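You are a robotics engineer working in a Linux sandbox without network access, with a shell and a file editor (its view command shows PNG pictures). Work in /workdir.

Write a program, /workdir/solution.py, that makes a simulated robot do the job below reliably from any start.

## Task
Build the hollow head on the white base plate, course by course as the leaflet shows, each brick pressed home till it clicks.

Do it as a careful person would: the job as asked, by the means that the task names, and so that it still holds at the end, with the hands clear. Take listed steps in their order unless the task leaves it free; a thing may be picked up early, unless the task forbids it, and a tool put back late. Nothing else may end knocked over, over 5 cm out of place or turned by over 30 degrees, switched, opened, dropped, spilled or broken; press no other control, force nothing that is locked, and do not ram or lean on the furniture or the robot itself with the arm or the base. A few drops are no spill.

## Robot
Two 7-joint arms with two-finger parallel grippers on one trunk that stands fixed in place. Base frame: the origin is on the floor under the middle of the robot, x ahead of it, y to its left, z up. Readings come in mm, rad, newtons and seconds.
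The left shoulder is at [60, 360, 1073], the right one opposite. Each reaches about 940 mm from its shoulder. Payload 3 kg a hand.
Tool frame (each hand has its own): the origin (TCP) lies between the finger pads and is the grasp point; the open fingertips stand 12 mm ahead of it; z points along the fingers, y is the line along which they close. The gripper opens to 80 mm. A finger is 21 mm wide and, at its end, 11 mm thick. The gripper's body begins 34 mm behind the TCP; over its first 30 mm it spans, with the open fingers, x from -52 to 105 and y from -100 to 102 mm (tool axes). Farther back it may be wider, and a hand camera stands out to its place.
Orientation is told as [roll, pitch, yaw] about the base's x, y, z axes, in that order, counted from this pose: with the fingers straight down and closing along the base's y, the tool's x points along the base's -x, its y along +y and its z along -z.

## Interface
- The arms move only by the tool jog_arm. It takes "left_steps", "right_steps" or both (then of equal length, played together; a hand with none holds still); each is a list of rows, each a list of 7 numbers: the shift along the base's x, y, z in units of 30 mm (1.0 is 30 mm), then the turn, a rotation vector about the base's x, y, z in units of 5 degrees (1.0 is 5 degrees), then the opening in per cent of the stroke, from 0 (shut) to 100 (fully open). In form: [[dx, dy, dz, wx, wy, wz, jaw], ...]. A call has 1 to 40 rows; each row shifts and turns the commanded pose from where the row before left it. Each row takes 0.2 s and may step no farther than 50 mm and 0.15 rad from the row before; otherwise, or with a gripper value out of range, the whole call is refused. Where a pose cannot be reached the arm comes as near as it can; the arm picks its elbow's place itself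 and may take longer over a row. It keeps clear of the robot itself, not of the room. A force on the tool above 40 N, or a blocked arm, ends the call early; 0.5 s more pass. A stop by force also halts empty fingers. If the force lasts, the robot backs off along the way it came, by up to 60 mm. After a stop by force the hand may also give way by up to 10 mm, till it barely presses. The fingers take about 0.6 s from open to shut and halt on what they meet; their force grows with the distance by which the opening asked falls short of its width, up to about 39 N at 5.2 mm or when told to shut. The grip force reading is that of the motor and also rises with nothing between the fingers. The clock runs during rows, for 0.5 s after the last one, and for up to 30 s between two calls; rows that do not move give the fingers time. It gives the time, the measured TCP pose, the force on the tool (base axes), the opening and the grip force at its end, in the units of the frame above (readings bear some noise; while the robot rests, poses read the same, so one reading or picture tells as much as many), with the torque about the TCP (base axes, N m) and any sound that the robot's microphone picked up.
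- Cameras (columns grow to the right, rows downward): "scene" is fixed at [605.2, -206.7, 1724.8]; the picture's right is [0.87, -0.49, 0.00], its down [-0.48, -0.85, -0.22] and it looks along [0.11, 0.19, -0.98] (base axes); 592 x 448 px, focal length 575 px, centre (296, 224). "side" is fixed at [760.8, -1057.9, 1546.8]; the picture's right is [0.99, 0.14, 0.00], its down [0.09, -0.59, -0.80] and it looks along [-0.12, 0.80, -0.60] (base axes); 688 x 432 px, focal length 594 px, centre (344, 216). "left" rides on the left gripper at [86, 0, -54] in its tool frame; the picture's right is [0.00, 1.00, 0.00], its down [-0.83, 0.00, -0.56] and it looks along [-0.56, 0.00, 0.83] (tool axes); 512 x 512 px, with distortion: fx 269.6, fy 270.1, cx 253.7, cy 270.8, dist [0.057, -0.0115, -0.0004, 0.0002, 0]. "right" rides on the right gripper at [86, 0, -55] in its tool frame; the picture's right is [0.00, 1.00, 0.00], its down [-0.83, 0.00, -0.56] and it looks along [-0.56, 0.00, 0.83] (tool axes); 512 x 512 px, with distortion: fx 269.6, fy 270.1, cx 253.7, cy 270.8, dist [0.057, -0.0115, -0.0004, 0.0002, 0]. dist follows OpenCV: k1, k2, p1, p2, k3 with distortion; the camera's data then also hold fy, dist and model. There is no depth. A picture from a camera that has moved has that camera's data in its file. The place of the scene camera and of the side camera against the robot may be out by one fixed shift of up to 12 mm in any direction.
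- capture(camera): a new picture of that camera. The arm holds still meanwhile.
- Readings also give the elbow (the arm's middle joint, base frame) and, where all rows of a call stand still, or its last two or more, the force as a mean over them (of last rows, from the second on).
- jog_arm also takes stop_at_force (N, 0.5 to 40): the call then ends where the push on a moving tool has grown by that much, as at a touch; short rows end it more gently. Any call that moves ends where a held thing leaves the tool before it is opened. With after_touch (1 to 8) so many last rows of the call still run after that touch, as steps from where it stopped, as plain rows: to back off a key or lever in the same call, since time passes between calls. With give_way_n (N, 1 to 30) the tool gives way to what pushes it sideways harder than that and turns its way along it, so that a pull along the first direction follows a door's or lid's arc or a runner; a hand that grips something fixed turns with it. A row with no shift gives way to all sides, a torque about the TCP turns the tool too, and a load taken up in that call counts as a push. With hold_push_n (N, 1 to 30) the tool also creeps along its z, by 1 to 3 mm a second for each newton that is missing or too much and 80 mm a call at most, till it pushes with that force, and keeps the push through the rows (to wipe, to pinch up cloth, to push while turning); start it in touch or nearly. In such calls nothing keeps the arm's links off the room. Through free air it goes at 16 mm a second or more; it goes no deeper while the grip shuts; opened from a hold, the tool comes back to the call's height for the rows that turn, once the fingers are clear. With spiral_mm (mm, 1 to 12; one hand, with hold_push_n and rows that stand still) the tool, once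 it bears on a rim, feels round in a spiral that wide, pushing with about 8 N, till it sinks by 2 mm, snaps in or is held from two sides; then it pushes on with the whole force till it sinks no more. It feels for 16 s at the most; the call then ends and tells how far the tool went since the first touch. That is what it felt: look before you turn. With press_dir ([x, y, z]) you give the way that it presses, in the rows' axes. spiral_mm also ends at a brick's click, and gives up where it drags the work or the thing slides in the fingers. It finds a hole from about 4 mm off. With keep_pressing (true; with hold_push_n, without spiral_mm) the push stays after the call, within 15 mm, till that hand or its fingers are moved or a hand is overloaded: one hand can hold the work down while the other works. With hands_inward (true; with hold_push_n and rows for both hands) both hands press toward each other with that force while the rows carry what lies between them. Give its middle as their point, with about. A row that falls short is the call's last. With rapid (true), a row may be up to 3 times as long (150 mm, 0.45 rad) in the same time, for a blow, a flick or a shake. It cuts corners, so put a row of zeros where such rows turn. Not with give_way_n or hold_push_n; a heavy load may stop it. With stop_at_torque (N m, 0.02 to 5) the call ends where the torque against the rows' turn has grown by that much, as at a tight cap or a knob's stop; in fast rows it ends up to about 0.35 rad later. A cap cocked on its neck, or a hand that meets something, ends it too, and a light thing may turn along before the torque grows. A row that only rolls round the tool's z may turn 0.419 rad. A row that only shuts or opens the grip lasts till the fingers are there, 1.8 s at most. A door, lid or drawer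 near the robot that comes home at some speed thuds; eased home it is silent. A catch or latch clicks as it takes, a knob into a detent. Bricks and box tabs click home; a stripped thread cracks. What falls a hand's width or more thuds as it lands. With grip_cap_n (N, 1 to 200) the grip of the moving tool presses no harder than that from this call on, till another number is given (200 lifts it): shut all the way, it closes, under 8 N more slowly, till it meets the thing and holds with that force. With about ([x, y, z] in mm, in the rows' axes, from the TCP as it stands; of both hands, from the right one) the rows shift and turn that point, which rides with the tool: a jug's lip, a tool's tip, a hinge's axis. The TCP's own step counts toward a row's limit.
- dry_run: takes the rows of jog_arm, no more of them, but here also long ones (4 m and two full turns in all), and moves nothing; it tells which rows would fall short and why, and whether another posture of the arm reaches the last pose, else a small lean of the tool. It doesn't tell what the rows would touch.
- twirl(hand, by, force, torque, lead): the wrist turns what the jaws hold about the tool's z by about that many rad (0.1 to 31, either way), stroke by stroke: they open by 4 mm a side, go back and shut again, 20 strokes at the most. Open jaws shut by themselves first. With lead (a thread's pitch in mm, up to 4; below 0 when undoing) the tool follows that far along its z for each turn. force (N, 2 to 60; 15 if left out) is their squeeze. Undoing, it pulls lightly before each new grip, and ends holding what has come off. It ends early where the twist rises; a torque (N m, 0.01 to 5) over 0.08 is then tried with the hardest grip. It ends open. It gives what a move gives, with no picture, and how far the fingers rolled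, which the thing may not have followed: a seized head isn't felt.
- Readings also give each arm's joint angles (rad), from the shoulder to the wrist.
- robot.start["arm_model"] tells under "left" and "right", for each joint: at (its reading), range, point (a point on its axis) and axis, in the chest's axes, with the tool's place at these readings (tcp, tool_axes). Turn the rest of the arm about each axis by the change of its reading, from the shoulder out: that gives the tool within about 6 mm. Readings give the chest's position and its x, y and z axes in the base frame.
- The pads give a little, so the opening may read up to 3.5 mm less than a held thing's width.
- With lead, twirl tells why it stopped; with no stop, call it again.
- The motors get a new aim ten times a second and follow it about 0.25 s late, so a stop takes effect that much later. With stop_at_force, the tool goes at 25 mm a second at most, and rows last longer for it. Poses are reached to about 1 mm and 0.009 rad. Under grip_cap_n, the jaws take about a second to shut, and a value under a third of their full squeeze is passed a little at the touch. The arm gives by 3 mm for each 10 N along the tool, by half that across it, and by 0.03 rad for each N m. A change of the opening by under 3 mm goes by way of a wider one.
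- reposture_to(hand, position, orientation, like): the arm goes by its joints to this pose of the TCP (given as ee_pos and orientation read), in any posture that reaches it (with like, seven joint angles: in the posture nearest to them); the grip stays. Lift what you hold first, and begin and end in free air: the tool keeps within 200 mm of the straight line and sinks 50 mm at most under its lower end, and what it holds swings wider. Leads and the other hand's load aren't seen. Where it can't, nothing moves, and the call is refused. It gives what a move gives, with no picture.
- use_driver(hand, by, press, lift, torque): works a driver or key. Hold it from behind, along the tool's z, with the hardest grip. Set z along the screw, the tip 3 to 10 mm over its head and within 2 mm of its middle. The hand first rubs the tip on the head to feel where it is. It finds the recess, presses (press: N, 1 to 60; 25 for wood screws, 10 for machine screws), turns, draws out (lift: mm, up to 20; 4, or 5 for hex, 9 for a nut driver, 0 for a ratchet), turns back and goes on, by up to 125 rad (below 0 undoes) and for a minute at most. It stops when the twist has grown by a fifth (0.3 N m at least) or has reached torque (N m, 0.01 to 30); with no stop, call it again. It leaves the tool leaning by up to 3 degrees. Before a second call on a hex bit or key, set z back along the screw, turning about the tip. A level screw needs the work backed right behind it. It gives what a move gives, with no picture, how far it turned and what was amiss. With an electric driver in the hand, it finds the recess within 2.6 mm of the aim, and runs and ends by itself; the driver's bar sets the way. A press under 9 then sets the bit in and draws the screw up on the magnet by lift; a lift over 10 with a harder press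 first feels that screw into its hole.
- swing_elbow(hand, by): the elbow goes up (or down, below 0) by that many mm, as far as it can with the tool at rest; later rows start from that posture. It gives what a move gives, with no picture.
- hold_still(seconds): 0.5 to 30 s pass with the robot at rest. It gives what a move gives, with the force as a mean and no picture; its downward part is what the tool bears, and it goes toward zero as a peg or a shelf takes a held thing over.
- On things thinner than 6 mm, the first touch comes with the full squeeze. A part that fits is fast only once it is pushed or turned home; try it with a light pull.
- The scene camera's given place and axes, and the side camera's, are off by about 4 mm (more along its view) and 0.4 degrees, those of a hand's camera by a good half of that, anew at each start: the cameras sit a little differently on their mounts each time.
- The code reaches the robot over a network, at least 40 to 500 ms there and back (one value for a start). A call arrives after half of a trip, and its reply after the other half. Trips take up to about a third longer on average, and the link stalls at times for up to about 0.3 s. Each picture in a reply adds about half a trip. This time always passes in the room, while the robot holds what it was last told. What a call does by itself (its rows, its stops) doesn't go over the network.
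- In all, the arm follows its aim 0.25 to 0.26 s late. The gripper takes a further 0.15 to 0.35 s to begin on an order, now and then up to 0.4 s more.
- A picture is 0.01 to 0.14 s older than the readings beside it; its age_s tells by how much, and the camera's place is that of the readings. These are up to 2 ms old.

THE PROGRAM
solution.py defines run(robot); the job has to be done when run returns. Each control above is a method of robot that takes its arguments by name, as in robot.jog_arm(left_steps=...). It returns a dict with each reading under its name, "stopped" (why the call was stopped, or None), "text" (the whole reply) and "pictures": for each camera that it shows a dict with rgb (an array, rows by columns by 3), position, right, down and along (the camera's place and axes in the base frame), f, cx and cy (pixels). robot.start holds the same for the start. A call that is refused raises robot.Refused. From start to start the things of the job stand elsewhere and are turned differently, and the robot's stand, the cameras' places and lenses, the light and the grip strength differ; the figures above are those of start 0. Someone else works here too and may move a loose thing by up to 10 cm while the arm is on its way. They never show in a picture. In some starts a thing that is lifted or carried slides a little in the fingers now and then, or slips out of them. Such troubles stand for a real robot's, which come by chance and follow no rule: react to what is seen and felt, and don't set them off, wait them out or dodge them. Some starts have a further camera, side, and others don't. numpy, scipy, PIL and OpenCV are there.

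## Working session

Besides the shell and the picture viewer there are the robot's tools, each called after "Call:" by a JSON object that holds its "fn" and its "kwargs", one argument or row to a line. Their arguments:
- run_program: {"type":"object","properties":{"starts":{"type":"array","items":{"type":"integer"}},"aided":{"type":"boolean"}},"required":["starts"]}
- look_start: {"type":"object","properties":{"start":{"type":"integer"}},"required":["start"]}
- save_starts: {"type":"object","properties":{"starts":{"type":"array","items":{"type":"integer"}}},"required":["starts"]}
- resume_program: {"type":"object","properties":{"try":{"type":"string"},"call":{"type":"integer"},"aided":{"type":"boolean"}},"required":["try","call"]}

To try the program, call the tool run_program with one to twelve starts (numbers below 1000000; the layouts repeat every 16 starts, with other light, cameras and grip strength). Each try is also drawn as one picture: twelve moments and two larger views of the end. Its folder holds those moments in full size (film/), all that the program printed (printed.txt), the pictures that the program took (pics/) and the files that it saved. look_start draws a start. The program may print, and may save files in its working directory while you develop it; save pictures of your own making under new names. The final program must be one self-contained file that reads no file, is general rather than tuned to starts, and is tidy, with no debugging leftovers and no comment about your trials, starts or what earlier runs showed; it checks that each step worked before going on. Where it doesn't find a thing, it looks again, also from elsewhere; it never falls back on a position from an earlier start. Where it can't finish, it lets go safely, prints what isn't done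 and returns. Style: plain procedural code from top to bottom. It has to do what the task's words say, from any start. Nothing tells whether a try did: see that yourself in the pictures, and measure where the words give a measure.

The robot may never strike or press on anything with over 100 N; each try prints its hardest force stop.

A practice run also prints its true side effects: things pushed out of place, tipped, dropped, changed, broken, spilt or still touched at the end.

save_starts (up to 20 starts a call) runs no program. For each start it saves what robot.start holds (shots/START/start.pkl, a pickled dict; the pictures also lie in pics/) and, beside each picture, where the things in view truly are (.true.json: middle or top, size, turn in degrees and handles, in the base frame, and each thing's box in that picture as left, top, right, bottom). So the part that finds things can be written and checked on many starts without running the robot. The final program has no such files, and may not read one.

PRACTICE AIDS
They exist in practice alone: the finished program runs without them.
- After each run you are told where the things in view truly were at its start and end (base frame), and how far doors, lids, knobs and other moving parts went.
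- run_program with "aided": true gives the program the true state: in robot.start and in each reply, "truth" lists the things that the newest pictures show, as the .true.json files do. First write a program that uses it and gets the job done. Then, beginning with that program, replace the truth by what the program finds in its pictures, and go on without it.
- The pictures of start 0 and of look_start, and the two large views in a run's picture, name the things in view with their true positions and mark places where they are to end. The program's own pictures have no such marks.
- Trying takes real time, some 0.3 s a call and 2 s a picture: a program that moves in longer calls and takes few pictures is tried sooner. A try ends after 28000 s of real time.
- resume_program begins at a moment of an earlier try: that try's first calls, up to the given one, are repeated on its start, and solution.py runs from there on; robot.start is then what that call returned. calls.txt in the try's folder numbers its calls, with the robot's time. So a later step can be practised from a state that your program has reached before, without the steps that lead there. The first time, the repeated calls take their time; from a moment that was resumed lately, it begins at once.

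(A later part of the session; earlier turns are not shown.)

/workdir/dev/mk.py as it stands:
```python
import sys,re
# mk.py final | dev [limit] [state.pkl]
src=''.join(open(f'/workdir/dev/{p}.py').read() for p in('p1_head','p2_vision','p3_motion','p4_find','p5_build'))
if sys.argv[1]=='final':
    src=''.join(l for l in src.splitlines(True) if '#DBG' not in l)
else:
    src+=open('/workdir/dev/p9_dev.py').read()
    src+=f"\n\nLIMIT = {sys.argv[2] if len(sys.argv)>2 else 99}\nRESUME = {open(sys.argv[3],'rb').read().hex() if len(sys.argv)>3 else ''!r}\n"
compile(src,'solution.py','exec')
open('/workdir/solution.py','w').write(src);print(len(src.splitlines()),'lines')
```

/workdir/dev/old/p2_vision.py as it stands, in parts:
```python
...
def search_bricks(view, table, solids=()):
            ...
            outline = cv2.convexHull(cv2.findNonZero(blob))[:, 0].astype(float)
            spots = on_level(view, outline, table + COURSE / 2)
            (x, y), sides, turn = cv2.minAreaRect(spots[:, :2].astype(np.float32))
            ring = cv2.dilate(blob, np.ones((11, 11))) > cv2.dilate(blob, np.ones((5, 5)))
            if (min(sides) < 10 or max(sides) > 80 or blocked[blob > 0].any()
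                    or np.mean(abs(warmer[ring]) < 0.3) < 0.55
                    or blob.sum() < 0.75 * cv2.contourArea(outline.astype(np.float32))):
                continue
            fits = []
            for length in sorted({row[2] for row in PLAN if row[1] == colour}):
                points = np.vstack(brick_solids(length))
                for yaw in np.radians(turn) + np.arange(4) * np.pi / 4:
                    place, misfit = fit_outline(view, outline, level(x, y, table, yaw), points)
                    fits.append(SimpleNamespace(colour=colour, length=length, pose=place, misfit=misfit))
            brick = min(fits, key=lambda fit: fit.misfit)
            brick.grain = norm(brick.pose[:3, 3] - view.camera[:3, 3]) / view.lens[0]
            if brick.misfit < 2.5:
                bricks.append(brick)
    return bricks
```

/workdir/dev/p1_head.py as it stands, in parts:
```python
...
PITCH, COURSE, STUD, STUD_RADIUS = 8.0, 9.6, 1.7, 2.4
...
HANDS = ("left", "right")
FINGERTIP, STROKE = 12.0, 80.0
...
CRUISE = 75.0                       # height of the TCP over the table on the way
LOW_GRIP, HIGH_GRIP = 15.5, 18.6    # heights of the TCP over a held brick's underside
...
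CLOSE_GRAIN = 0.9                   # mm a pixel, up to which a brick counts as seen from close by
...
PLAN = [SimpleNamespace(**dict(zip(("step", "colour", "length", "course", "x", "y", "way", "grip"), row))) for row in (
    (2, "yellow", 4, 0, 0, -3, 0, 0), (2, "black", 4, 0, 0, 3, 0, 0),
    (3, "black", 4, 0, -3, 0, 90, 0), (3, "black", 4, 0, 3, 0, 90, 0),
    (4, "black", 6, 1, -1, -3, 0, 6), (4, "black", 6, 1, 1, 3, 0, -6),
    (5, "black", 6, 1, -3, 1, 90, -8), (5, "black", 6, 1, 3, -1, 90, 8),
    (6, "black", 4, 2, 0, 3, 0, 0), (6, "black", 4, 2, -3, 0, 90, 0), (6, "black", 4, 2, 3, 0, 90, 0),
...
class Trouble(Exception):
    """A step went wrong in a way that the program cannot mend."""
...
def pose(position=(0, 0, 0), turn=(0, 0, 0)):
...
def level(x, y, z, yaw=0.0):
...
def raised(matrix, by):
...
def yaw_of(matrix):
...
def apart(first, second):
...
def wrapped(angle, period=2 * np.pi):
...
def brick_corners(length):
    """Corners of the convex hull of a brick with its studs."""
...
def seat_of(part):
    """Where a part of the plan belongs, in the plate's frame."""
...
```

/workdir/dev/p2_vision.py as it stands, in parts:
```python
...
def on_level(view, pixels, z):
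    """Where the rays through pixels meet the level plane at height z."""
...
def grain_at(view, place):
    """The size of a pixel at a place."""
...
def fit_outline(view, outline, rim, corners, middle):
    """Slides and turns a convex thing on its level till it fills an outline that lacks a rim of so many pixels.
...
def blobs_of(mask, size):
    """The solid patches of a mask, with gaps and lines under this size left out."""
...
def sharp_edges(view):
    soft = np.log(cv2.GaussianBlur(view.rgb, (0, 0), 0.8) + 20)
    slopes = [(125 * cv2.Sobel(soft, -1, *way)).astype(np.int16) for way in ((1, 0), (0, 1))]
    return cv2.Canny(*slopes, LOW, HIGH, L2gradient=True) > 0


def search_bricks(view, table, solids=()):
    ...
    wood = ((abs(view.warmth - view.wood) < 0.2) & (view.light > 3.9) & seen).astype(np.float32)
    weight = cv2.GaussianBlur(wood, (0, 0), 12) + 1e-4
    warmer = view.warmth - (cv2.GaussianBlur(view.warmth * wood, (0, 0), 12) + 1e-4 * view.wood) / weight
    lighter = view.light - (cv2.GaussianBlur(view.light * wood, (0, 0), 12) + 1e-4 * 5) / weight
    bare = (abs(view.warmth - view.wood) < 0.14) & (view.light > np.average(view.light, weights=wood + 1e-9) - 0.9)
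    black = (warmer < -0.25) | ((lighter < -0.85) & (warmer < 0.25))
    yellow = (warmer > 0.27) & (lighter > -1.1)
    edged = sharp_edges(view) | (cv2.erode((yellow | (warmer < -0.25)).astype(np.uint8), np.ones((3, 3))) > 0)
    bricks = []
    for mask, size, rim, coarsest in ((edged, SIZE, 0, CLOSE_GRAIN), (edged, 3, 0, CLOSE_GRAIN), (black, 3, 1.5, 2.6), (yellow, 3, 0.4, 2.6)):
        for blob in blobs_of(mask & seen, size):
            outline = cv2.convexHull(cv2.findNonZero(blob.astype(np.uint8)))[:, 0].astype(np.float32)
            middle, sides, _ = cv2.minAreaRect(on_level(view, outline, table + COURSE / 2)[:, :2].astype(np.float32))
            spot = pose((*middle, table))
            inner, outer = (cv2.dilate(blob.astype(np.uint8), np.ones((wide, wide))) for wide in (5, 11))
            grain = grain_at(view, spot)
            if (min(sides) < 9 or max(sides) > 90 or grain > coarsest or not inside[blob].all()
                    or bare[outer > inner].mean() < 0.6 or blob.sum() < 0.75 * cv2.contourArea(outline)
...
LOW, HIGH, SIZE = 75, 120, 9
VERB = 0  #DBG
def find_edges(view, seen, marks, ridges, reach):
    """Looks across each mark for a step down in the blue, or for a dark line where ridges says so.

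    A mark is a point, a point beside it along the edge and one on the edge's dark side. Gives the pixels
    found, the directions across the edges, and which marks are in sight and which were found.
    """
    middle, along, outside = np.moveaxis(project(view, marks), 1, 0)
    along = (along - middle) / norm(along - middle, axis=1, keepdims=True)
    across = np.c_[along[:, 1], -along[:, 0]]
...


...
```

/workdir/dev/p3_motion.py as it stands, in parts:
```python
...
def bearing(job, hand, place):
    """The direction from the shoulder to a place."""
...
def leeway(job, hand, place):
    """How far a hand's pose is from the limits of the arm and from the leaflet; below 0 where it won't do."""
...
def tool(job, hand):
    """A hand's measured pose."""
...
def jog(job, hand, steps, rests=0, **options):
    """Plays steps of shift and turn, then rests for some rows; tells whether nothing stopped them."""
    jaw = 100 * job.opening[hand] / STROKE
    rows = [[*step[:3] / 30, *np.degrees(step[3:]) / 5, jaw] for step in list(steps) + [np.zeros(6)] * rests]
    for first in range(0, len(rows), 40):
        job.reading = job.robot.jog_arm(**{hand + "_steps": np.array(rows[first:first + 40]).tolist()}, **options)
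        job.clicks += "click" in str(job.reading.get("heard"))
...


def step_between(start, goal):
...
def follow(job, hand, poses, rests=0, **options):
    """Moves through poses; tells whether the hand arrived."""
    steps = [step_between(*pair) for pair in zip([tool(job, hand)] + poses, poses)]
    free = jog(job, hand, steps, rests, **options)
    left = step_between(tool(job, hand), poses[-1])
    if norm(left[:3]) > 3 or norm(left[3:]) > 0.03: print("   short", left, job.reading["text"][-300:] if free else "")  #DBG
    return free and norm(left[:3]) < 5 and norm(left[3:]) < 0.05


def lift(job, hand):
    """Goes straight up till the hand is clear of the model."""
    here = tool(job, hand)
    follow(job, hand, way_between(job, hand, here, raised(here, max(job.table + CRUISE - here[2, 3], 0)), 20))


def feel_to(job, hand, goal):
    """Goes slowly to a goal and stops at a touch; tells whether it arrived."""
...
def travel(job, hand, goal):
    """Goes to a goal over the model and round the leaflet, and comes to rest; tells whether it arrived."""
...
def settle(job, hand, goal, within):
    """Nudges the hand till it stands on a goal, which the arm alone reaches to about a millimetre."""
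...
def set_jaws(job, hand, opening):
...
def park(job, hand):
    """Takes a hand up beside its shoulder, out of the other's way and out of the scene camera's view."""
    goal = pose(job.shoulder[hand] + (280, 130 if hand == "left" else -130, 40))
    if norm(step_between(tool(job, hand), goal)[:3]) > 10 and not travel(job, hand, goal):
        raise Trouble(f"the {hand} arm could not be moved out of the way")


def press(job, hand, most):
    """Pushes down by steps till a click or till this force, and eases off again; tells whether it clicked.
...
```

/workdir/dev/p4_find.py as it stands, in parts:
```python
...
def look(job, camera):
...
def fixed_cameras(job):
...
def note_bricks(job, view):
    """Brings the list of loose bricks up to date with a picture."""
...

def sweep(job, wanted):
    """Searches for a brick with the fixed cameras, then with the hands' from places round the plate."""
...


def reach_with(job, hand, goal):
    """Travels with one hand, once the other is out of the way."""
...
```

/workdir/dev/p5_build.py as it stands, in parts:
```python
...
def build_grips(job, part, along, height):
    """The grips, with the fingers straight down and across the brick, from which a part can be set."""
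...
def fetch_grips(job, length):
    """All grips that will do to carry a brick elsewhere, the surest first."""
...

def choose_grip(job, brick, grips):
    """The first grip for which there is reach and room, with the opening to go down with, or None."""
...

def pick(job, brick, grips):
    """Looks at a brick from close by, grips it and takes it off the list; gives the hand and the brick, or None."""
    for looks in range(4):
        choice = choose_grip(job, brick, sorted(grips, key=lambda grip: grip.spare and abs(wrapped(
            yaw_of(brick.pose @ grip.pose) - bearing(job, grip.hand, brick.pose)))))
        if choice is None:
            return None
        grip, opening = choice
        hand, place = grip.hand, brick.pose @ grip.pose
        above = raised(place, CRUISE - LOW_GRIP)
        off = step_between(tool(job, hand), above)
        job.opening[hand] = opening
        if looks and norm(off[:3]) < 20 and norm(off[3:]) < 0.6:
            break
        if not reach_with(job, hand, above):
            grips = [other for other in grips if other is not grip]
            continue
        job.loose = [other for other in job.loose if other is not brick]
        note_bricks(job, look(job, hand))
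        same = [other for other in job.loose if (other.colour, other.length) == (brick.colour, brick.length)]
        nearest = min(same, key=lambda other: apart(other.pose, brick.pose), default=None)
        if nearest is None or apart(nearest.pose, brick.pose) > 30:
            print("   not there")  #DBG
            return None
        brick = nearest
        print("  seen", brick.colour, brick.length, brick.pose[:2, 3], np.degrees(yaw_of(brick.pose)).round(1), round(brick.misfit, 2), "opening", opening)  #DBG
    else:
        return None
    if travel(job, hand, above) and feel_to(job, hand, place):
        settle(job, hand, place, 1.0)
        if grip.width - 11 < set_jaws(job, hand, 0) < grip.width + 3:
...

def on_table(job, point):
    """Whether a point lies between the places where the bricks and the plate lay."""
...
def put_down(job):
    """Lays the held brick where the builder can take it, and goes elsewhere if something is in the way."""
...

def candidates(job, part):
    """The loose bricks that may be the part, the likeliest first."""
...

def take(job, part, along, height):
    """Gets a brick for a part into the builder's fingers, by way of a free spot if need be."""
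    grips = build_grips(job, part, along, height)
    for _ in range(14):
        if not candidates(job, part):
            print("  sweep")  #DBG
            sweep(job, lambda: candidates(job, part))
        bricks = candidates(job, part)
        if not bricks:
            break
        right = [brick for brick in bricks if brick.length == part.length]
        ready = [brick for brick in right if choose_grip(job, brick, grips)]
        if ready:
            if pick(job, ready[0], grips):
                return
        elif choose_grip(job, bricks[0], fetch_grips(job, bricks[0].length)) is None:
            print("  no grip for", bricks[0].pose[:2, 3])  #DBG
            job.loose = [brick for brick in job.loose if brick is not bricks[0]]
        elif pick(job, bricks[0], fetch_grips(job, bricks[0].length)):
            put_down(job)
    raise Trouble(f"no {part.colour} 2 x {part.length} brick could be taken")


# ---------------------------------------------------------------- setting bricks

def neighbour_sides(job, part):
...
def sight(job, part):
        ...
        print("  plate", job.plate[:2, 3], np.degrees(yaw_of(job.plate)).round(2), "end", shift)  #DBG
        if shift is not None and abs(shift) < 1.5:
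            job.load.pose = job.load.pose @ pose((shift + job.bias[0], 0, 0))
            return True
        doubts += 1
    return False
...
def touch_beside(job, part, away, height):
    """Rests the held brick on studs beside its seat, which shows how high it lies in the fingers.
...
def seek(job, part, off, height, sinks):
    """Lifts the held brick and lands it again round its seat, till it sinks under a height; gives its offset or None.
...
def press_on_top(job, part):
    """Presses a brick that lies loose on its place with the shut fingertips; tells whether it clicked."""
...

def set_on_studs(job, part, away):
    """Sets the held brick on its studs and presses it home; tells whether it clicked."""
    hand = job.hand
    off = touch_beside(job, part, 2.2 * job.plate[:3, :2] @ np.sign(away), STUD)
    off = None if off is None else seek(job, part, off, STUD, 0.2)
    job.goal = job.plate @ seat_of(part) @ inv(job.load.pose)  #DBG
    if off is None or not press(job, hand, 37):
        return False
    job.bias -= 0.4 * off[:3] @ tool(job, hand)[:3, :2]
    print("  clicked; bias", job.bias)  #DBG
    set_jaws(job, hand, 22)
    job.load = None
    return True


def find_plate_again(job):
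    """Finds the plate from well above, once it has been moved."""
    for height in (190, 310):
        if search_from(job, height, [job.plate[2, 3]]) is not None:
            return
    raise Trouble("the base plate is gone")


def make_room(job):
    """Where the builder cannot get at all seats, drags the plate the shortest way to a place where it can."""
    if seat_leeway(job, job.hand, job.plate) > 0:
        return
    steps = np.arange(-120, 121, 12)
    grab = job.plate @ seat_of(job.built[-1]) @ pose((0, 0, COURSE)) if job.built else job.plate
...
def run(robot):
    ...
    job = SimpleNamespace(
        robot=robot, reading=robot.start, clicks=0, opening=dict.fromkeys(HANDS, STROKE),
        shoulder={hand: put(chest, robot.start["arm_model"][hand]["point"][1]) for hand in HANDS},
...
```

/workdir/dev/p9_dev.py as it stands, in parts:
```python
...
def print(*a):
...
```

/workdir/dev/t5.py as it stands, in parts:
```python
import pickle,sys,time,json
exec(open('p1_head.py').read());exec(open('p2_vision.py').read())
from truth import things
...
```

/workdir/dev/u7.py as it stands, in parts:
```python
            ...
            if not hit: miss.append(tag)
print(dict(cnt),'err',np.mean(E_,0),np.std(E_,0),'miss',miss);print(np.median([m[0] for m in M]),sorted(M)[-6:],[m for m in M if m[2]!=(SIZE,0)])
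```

View /workdir/view/a.png

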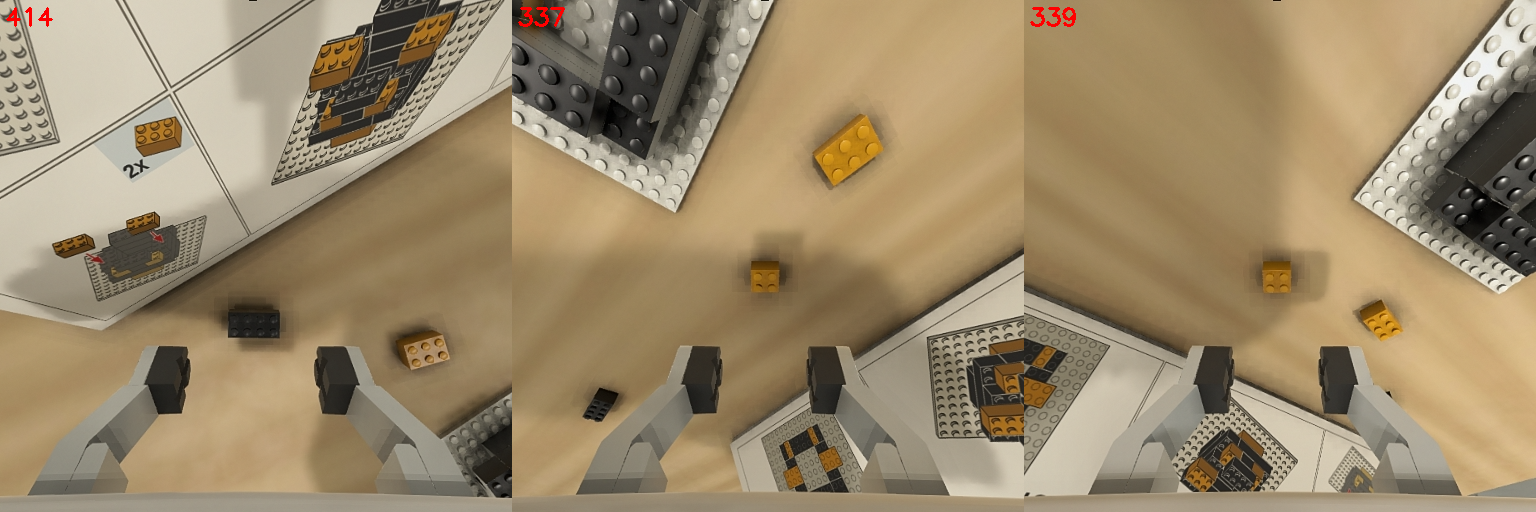

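```bash
cd /workdir/dev; python3 - <<'E'
def sub(f,a,b,n=1):
    s=open(f).read();assert s.count(a)>=1,(f,a);open(f,'w').write(s.replace(a,b) if n==0 else s.replace(a,b,n))
s=open('p2_vision.py').read()
a=s.index('    bricks = []\n    for mask, size');b=s.index('def find_edges')
s=s[:a]+'''    fits = []
    for mask, size, rim, coarsest in ((edged, 7, 0, CLOSE_GRAIN), (edged, 3, 0, CLOSE_GRAIN),
                                      (black, 3, 1.5, 2.6), (yellow, 3, 0.4, 2.6)):
        for blob in blobs_of(mask & seen, size):
            outline = cv2.convexHull(cv2.findNonZero(blob.astype(np.uint8)))[:, 0].astype(np.float32)
            middle, sides, _ = cv2.minAreaRect(on_level(view, outline, table + COURSE / 2)[:, :2].astype(np.float32))
            inner, outer = (cv2.dilate(blob.astype(np.uint8), np.ones((wide, wide))) for wide in (5, 11))
            grain = grain_at(view, pose((*middle, table)))
            if (min(sides) < 9 or max(sides) > 90 or grain > coarsest or not inside[blob].all()
                    or bare[outer > inner].mean() < 0.5 or blob.sum() < 0.75 * cv2.contourArea(outline)):
                if VERB and grain < .7 and abs(outline.mean(0) - 260).max() < 50: print("reject", size, rim, sides, inside[blob].all(), bare[outer > inner].mean(), blob.sum() / cv2.contourArea(outline))  #DBG
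                continue
            colour = "yellow" if yellow[blob].mean() > 0.4 * black[blob].mean() else "black"
            for length in {part.length for part in PLAN if part.colour == colour}:
                place, misfit = fit_outline(view, outline, rim, brick_corners(length), np.r_[middle, table])
                if VERB and grain < .7 and misfit < 3: print("fit", size, rim, colour, length, misfit)  #DBG
                if misfit < 1.2:
                    fits.append(SimpleNamespace(colour=colour, length=length, pose=place, grain=grain, misfit=misfit))
                    fits[-1].kind = (size, rim)  #DBG
    bricks = []
    for fit in sorted(fits, key=lambda fit: (-fit.length * (fit.grain < CLOSE_GRAIN), fit.misfit)):
        if all(apart(fit.pose, brick.pose) > 14 for brick in bricks):
            bricks.append(fit)
    return bricks


VERB = 0  #DBG
'''+s[b:]
s=s.replace('LOW, HIGH, L2','60, 120, L2')
open('p2_vision.py','w').write(s)
sub('u7.py','if m[2]!=(SIZE,0)','if m[2][1]')

# aim tracking
sub('p3_motion.py','''    jaw = 100 * job.opening[hand] / STROKE
''','''    jaw = 100 * job.opening[hand] / STROKE
    if len(steps):
        job.aim.pop(hand, None)
''')
sub('p3_motion.py','''    """Moves through poses; tells whether the hand arrived."""
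    steps = [step_between(*pair) for pair in zip([tool(job, hand)] + poses, poses)]
    free = jog(job, hand, steps, rests, **options)
    left = step_between(tool(job, hand), poses[-1])
    if norm(left[:3]) > 3 or norm(left[3:]) > 0.03: print("   short", left, job.reading["text"][-300:] if free else "")  #DBG
    return free and norm(left[:3]) < 5 and norm(left[3:]) < 0.05
''','''    """Moves through poses; tells whether the hand arrived.

    Steps count from the commanded pose, which the hand may have missed by some millimetres.
    """
    steps = [step_between(*pair) for pair in zip([job.aim.get(hand, tool(job, hand))] + poses, poses)]
    free = jog(job, hand, steps, rests, **options)
    left = step_between(tool(job, hand), poses[-1])
    if norm(left[:3]) > 3 or norm(left[3:]) > 0.03: print("   short", left, job.reading["text"][:400] if free and norm(left) > 8 else "")  #DBG
    if not free or norm(left[:3]) > 10 or norm(left[3:]) > 0.08:
        return False
    job.aim[hand] = poses[-1]
    return True
''')
sub('p3_motion.py','''    if norm(step_between(tool(job, hand), goal)[:3]) > 10 and not travel(job, hand, goal):
        raise Trouble(f"the {hand} arm could not be moved out of the way")
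''','''    for _ in range(4):
        if norm(step_between(tool(job, hand), goal)[:3]) < 25:
            return
        travel(job, hand, goal)
    raise Trouble(f"the {hand} arm could not be moved out of the way")
''')
sub('p5_build.py','opening=dict.fromkeys(HANDS, STROKE),','opening=dict.fromkeys(HANDS, STROKE), aim={},')

s=open('p4_find.py').read()
a=s.index('def sweep');b=s.index('def reach_with')
s=s[:a]+'''def listed(job, part):
    """The loose bricks of a part's kind, those near the plate first."""
    bricks = [brick for brick in job.loose if (brick.colour, brick.length) == (part.colour, part.length)]
    return sorted(bricks, key=lambda brick: apart(brick.pose, job.plate))


def inspect(job, brick, hand, above):
    """Looks at a listed brick from close by, from more sides if need be; gives it as it really lies, or None."""
    job.loose = [other for other in job.loose if other is not brick]
    for turn in (0, 1, -1, 2, -2, 3):
        place = brick.pose @ level(0, 0, 0, turn) @ inv(brick.pose) @ above
        if leeway(job, hand, place) > 0 and reach_with(job, hand, place):
            note_bricks(job, look(job, hand))
            for other in job.loose:
                if other.grain < CLOSE_GRAIN and apart(other.pose, brick.pose) < 20:
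                    print("  seen", other.colour, other.length, other.pose[:2, 3], np.degrees(yaw_of(other.pose)).round(1), round(other.misfit, 2))  #DBG
                    return other
            print("   not there")  #DBG
    return None


def search(job, part):
    """Looks for a brick with the fixed cameras, then with the hands' at others of its colour and round the plate."""
    for hand in HANDS:
        park(job, hand)
    for camera in fixed_cameras(job):
        note_bricks(job, look(job, camera))
    alike = sorted((brick for brick in job.loose if brick.colour == part.colour), key=lambda brick: -brick.grain)
    front = level(*job.plate[:3, 3], yaw_of(job.leaflet))
    spots = [(brick.pose, 100) for brick in alike]
    spots += [(front @ pose((x, y, 0)), 150)
              for x, y in ((0, 0), (-170, 0), (-320, 0), (-240, 140), (0, 130), (240, 140), (320, 0), (170, 0))]
    for spot, height in spots:
        if listed(job, part):
            return
        for back, hand in itertools.product((0, 70, 140), sorted(HANDS, key=lambda hand: hand != job.hand)):
            place = level(*spot[:3, 3], bearing(job, hand, spot)) @ pose((-back, 0, height))
            if leeway(job, hand, place) > 0 and reach_with(job, hand, place):
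                note_bricks(job, look(job, hand))
                break


'''+s[b:]
open('p4_find.py','w').write(s)

s=open('p5_build.py').read()
a=s.index('def pick');b=s.index('def on_table')
s=s[:a]+'''def pick(job, brick, grips):
    """Looks at a brick from close by, grips it and takes it off the list; tells whether the hand holds it."""
    grips = sorted(grips, key=lambda grip: grip.spare and abs(wrapped(
        yaw_of(brick.pose @ grip.pose) - bearing(job, grip.hand, brick.pose))))
    grip, job.opening[grip.hand] = choose_grip(job, brick, grips)
    seen = inspect(job, brick, grip.hand, raised(brick.pose @ grip.pose, CRUISE - LOW_GRIP))
    if seen is None or (seen.colour, seen.length) != (brick.colour, brick.length):
        return False
    period = np.pi / 2 if seen.length == 2 else np.pi
    seen.pose = level(*seen.pose[:3, 3], yaw_of(brick.pose) + wrapped(yaw_of(seen.pose) - yaw_of(brick.pose), period))
    choice = choose_grip(job, seen, grips)
    if choice is None:
        return False
    grip, opening = choice
    hand, place = grip.hand, seen.pose @ grip.pose
    job.opening[hand] = opening
    if reach_with(job, hand, raised(place, CRUISE - LOW_GRIP)) and feel_to(job, hand, place):
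        settle(job, hand, place, 1.0)
        if grip.width - 11 < set_jaws(job, hand, 0) < grip.width + 3:
            job.loose = [other for other in job.loose if other is not seen]
            job.load = SimpleNamespace(hand=hand, brick=seen, pose=inv(tool(job, hand)) @ seen.pose)
            print("  gripped", hand, opening, job.reading[hand + "_opening"], job.reading[hand + "_grip_force"], job.load.pose[:3, 3])  #DBG
            return True
        print("  missed", job.reading[hand + "_opening"])  #DBG
        set_jaws(job, hand, opening)
    lift(job, hand)
    return False


'''+s[b:]
a=s.index('def candidates');b=s.index('# ---------------------------------------------------------------- setting bricks')
s=s[:a]+'''def take(job, part, along, height):
    """Gets a brick for a part into the builder's fingers, by way of a free spot if need be."""
    grips, other_grips, searches = build_grips(job, part, along, height), fetch_grips(job, part.length), 0
    for _ in range(14):
        if not listed(job, part):
            if searches == 3:
                break
            print("  sweep")  #DBG
            search(job, part)
            searches += 1
        ready = next((brick for brick in listed(job, part) if choose_grip(job, brick, grips)), None)
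        if ready:
            if pick(job, ready, grips):
                return
            continue
        for brick in listed(job, part)[:1]:
            if choose_grip(job, brick, other_grips) is None:
                print("  no grip for", brick.pose[:2, 3])  #DBG
                job.loose = [other for other in job.loose if other is not brick]
            elif pick(job, brick, other_grips):
                put_down(job)
    raise Trouble(f"no {part.colour} 2 x {part.length} brick could be taken")


'''+s[b:]
s=s.replace('''        if shift is not None and abs(shift) < 1.5:
            job.load.pose = job.load.pose @ pose((shift + job.bias[0], 0, 0))
            return True
''','''        if shift is not None and abs(shift) < 2:
            job.load.pose = job.load.pose @ pose((shift + job.bias[0], 0, 0))
            return leeway(job, hand, job.plate @ seat_of(part) @ inv(job.load.pose)) > -4
''')
a=s.index('def set_on_studs');b=s.index('def find_plate_again')
s=s[:a]+'''def set_on_studs(job, part, away):
    """Sets the held brick on its studs and presses it home; tells whether it clicked.

    Where it slides in the fingers first, the fingertips press it from above. If that fails too, it is gripped again.
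    """
    hand = job.hand
    off = touch_beside(job, part, 2.2 * job.plate[:3, :2] @ np.sign(away), STUD)
    off = None if off is None else seek(job, part, off, STUD, 0.2)
    job.goal = job.plate @ seat_of(part) @ inv(job.load.pose)  #DBG
    if off is None:
        return False
    place = tool(job, hand)
    clicked = press(job, hand, 36)
    set_jaws(job, hand, 22)
    if clicked or press_on_top(job, part):
        job.bias -= 0.4 * off[:3] @ place[:3, :2]
        print("  clicked; bias", job.bias)  #DBG
        job.load = None
        return True
    print("  regrip")  #DBG
    feel_to(job, hand, raised(tool(job, hand), 6))
    set_jaws(job, hand, 22)
    feel_to(job, hand, place)
    set_jaws(job, hand, 0)
    return False


'''+s[b:]
open('p5_build.py','w').write(s)
E
sed -i 's/^def choose_grip/def choose_grip/' p5_build.py; grep -n "grip, job.opening" p5_build.py; python3 u7.py 20 18 & python3 t5.py 0 1 2 3 4 5 6 7 8 9 10 11 12 13 14 15 | grep -v "^[0-9]" | cut -c1-150; wait
```

```text
41:    grip, job.opening[grip.hand] = choose_grip(job, brick, grips)
    scene 15 [ 9.5 15.5  0.6] ['y3  0.5 g1.7', 'b4  0.6 g1.8', 'y3  0.6 g1.7'] 0.3
    left 11 [4.6 7.8 0.8] ['y3  0.4 g1.5', 'b4  0.6 g1.4', 'y3  0.7 g1.6'] 0.3
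    right 9 [4.4 4.3 0.7] ['y3  0.2 g1.6', 'y3  0.5 g1.6'] 0.3
    scene 15 [ 5.7 21.2  0.6] ['y2  0.5 g2.2', 'y3  0.6 g2.2', 'b4  0.6 g2.3'] 0.3
    left 12 [ 5.2 22.2  0.6] ['y3  0.3 g1.8', 'y3  0.4 g1.8', 'b4  0.7 g1.6'] 0.3
    right 8 [ 3.  11.7  0.7] [] 0.2
    scene 15 [12.  44.8  0.6] ['b4  0.4 g2.1', 'y3  0.5 g2.2', 'y3  0.6 g2.1'] 0.3
    left 12 [ 4.5 20.   0.9] ['y3  0.3 g1.6', 'y3  0.5 g1.4', 'b4  0.6 g1.2'] 0.3
    right 6 [3.5 7.8 0.9] ['b4  0.9 g1.8', 'b4  1.1 g1.5', 'b4  1.1 g1.5'] 0.3
    scene 14 [ 8.3 14.5  0.6] ['y3  0.4 g1.8', 'b4  0.5 g1.8', 'y3  0.5 g1.8'] 0.4
    left 5 [1.6 6.3 1. ] [] 0.2
    right 7 [8.9 4.  0.7] [] 0.2
    scene 15 [12.7 32.   0.7] ['y3  0.4 g1.9', 'y3  0.5 g1.9', 'b4  0.5 g2.0'] 0.4
    left 12 [3.8 6.8 0.8] ['y3  0.5 g1.5', 'y3  0.6 g1.6'] 0.4
    right 7 [4.2 6.7 0.6] [] 0.2
    scene 14 [6.6 9.3 0.6] ['b4  0.4 g1.8', 'y3  0.4 g1.7', 'y3  0.5 g1.7'] 0.3
    left 8 [6.6 1.7 0.7] ['y3  0.4 g1.2', 'y3  0.5 g1.3'] 0.3
    right 8 [4.3 4.3 0.6] [] 0.2
    scene 15 [10.8 19.   0.6] ['y3  0.2 g2.1', 'b4  0.5 g2.1', 'y3  0.5 g2.0'] 0.3
    left 6 [5.1 3.3 1. ] ['y3  0.5 g1.1', 'y3  0.6 g1.1'] 0.3
    right 10 [3.6 8.  0.7] [] 0.2
    scene 14 [ 8.  41.8  0.8] ['b4  0.3 g1.8', 'b2  0.4 g1.9'] 0.5
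    left 9 [4.8 8.2 1.2] ['y3  0.5 g1.4', 'b4  0.9 g1.2'] 0.3
    right 6 [2.2 4.8 0.8] [] 0.2
    scene 15 [7.8 3.8 0.6] ['y3  0.4 g1.8', 'y3  0.5 g1.8', 'b4  0.5 g1.9'] 0.5
    left 15 [ 2.6 25.3  0.7] ['y3  0.3 g1.5', 'b4  0.4 g1.3', 'y3  0.7 g1.7'] 0.4
    right 7 [ 2.8 16.3  0.6] ['y3  0.4 g1.6'] 0.2
    scene 15 [9.2 4.2 0.6] ['y3  0.3 g1.8', 'y3  0.4 g1.8', 'b4  0.4 g1.8'] 0.3
    left 15 [4.2 6.8 0.7] ['y3  0.3 g1.6', 'y3  0.4 g1.5'] 0.4
    right 9 [ 5.1 18.7  0.6] ['y3  0.5 g2.0', 'y3  0.6 g1.6'] 0.3
    scene 15 [ 2.5 21.2  0.9] ['y3  0.4 g1.6', 'y3  0.5 g1.7', 'b4  0.6 g1.7'] 0.4
    left 15 [ 4.9 27.   0.7] ['y3  0.3 g1.6', 'y3  0.3 g2.0', 'b4  0.5 g1.5'] 0.4
    right 7 [4.6 8.5 0.7] [] 0.2
    scene 15 [14.8  5.2  0.5] ['y3  0.3 g1.9', 'y3  0.4 g1.8', 'b4  0.5 g1.7'] 0.5
    left 12 [7.3 7.5 0.8] ['y3  0.4 g1.4', 'y3  0.5 g1.4'] 0.3
    right 7 [4.3 6.8 0.6] [] 0.2
    scene 13 [13.1  8.7  0.6] ['y3  0.4 g2.2', 'y3  0.5 g2.1', 'b4  0.7 g2.0'] 0.4
    left 10 [ 6.7 19.3  0.8] ['y3  0.3 g1.7'] 0.3
    right 7 [4.9 6.3 0.8] ['y3  0.5 g2.0'] 0.2
    scene 10 [19.8 32.5  0.7] ['b2  0.3 g1.9', 'b4  0.4 g2.0', 'y3  0.4 g1.9', 'y2  0.5 g1.9', 'y3  0.6 g1.9', 'y4  0.6 g1.9'] 0.3
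    left 6 [2. 2. 1.] [] 0.2
    right 7 [5.  2.7 0.7] ['y3  0.7 g1.7'] 0.3
    scene 15 [15.4  9.3  0.7] ['y3  0.4 g1.8', 'b4  0.6 g1.7', 'y3  0.6 g1.7'] 0.6
    left 9 [3.5 5.5 1.1] ['y3  0.6 g1.3', 'y3  0.7 g1.4'] 0.4
    right 7 [3.6 4.3 0.6] [] 0.2
    scene 15 [15.   6.7  0.6] ['b4  0.3 g2.0', 'y3  0.4 g1.9', 'y3  0.5 g1.9'] 0.4
    left 13 [3.6 7.3 0.8] ['y3  0.3 g1.7', 'y3  0.4 g1.4', 'b4  0.8 g1.4'] 0.4
    right 6 [4.1 3.8 0.6] [] 0.2
{(3, 0.4): 65, (7, 0): 60, (3, 0): 46, (3, 1.5): 37} err [-0.2  -0.04] [0.47 0.36] miss ['20_12:140', '20_12:563', '20_12:595', '20_12:600', '20_3:217', '20_14:414']
0.39 [(0.88, '20_12:579', (3, 0)), (0.93, '20_12:588', (3, 0)), (1.03, '20_12:593', (3, 0.4)), (1.07, '20_3:206', (3, 1.5)), (1.11, '20_12:586', (3, 0.4)), (1.16, '20_12:572', (3, 0.4))] [(0.37, '20_5:28', (3, 0.4)), (0.3, '20_5:189', (3, 1.5)), (0.37, '20_5:249', (3, 1.5)), (0.4, '20_5:271', (3, 0.4)), (0.37, '20_5:303', (3, 0.4)), (0.31, '20_5:379', (3, 1.5)), (0.39, '20_5:411', (3, 0.4)), (0.45, '20_12:28', (3, 0.4)), (0.47, '20_12:363', (3, 0.4)), (0.41, '20_12:384', (3, 0.4)), (0.39, '20_12:402', (3, 1.5)), (0.31, '20_12:433', (3, 1.5)), (0.45, '20_12:493', (3, 1.5)), (0.52, '20_12:536', (3, 0.4)), (0.52, '20_12:565', (3, 0.4)), (1.16, '20_12:572', (3, 0.4)), (1.11, '20_12:586', (3, 0.4)), (1.03, '20_12:593', (3, 0.4)), (0.47, '20_3:28', (3, 0.4)), (0.26, '20_3:78', (3, 1.5)), (0.37, '20_3:99', (3, 1.5)), (0.45, '20_3:159', (3, 1.5)), (1.07, '20_3:206', (3, 1.5)), (0.33, '20_3:230', (3, 1.5)), (0.43, '20_3:346', (3, 0.4)), (0.32, '20_3:368', (3, 0.4)), (0.4, '20_3:485', (3, 0.4)), (0.49, '20_3:506', (3, 0.4)), (0.39, '20_14:28', (3, 0.4)), (0.39, '20_14:304', (3, 0.4)), (0.27, '20_14:327', (3, 0.4)), (0.4, '20_14:337', (3, 0.4)), (0.28, '20_14:339', (3, 0.4)), (0.3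, '20_14:451', (3, 0.4))]
```

```bash
cd /workdir/dev; python3 mk.py dev; python3 -m pyflakes ../solution.py 2>&1 | head; cat > ev.sh <<'E'
#!/bin/bash
# ev.sh RUN : incidents per try
for r in /workdir/runs/$(printf %03d ${1%%_*})_start$( [[ $1 == *_* ]] && echo ${1##*_} || echo '*'); do echo "$(basename $r): $(grep -E "^== part|^   ! st|lost|missed|not there|no way|no grip|sweep|put down|make room|Stopped|While|regrip|short|pressed home|thud" $r/dbg.txt | sed -E 's/== part ([0-9]+).*/[\1]/; s/.*limit at 40.*click/F40c/; s/.*limit at 40.*/F40/; s/.*! stopped.*as was asked.*/touch/; s/ *put down.*/put/; s/ *short.*/short/; s/ *not there/gone/' | tr '\n' ' ' | sed -E 's/(\[[0-9]+\] )+(\[[0-9]+\] )/\2/g' | cut -c1-700)"; done
E
chmod +x ev.sh; ./ev.sh 20
```

```text
1281 lines
python3.13: No module named pyflakes
020_start12: [4]   missed 0.0 gone [5] short [6] put touch short [7] put   sweep short put touch short [13] short short [14] put short put [15] put [17] gone   sweep gone   sweep gone   sweep gone   sweep gone   sweep gone   sweep short gone   sweep short Stopped: the left arm could not be moved out of the way. 17 of 18 bricks are pressed home. 
020_start14: [0] F40c [1] F40c [10] F40c [12] put [14] F40c [15] put [17] 18 of 18 bricks are pressed home. 
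020_start3: [4] short [7] put short gone put put   sweep [8] short [13] touch short [15] put [17] short 18 of 18 bricks are pressed home. 
020_start5: [5] F40c [8] F40c [14] F40c [15] put [17] 18 of 18 bricks are pressed home. 
```

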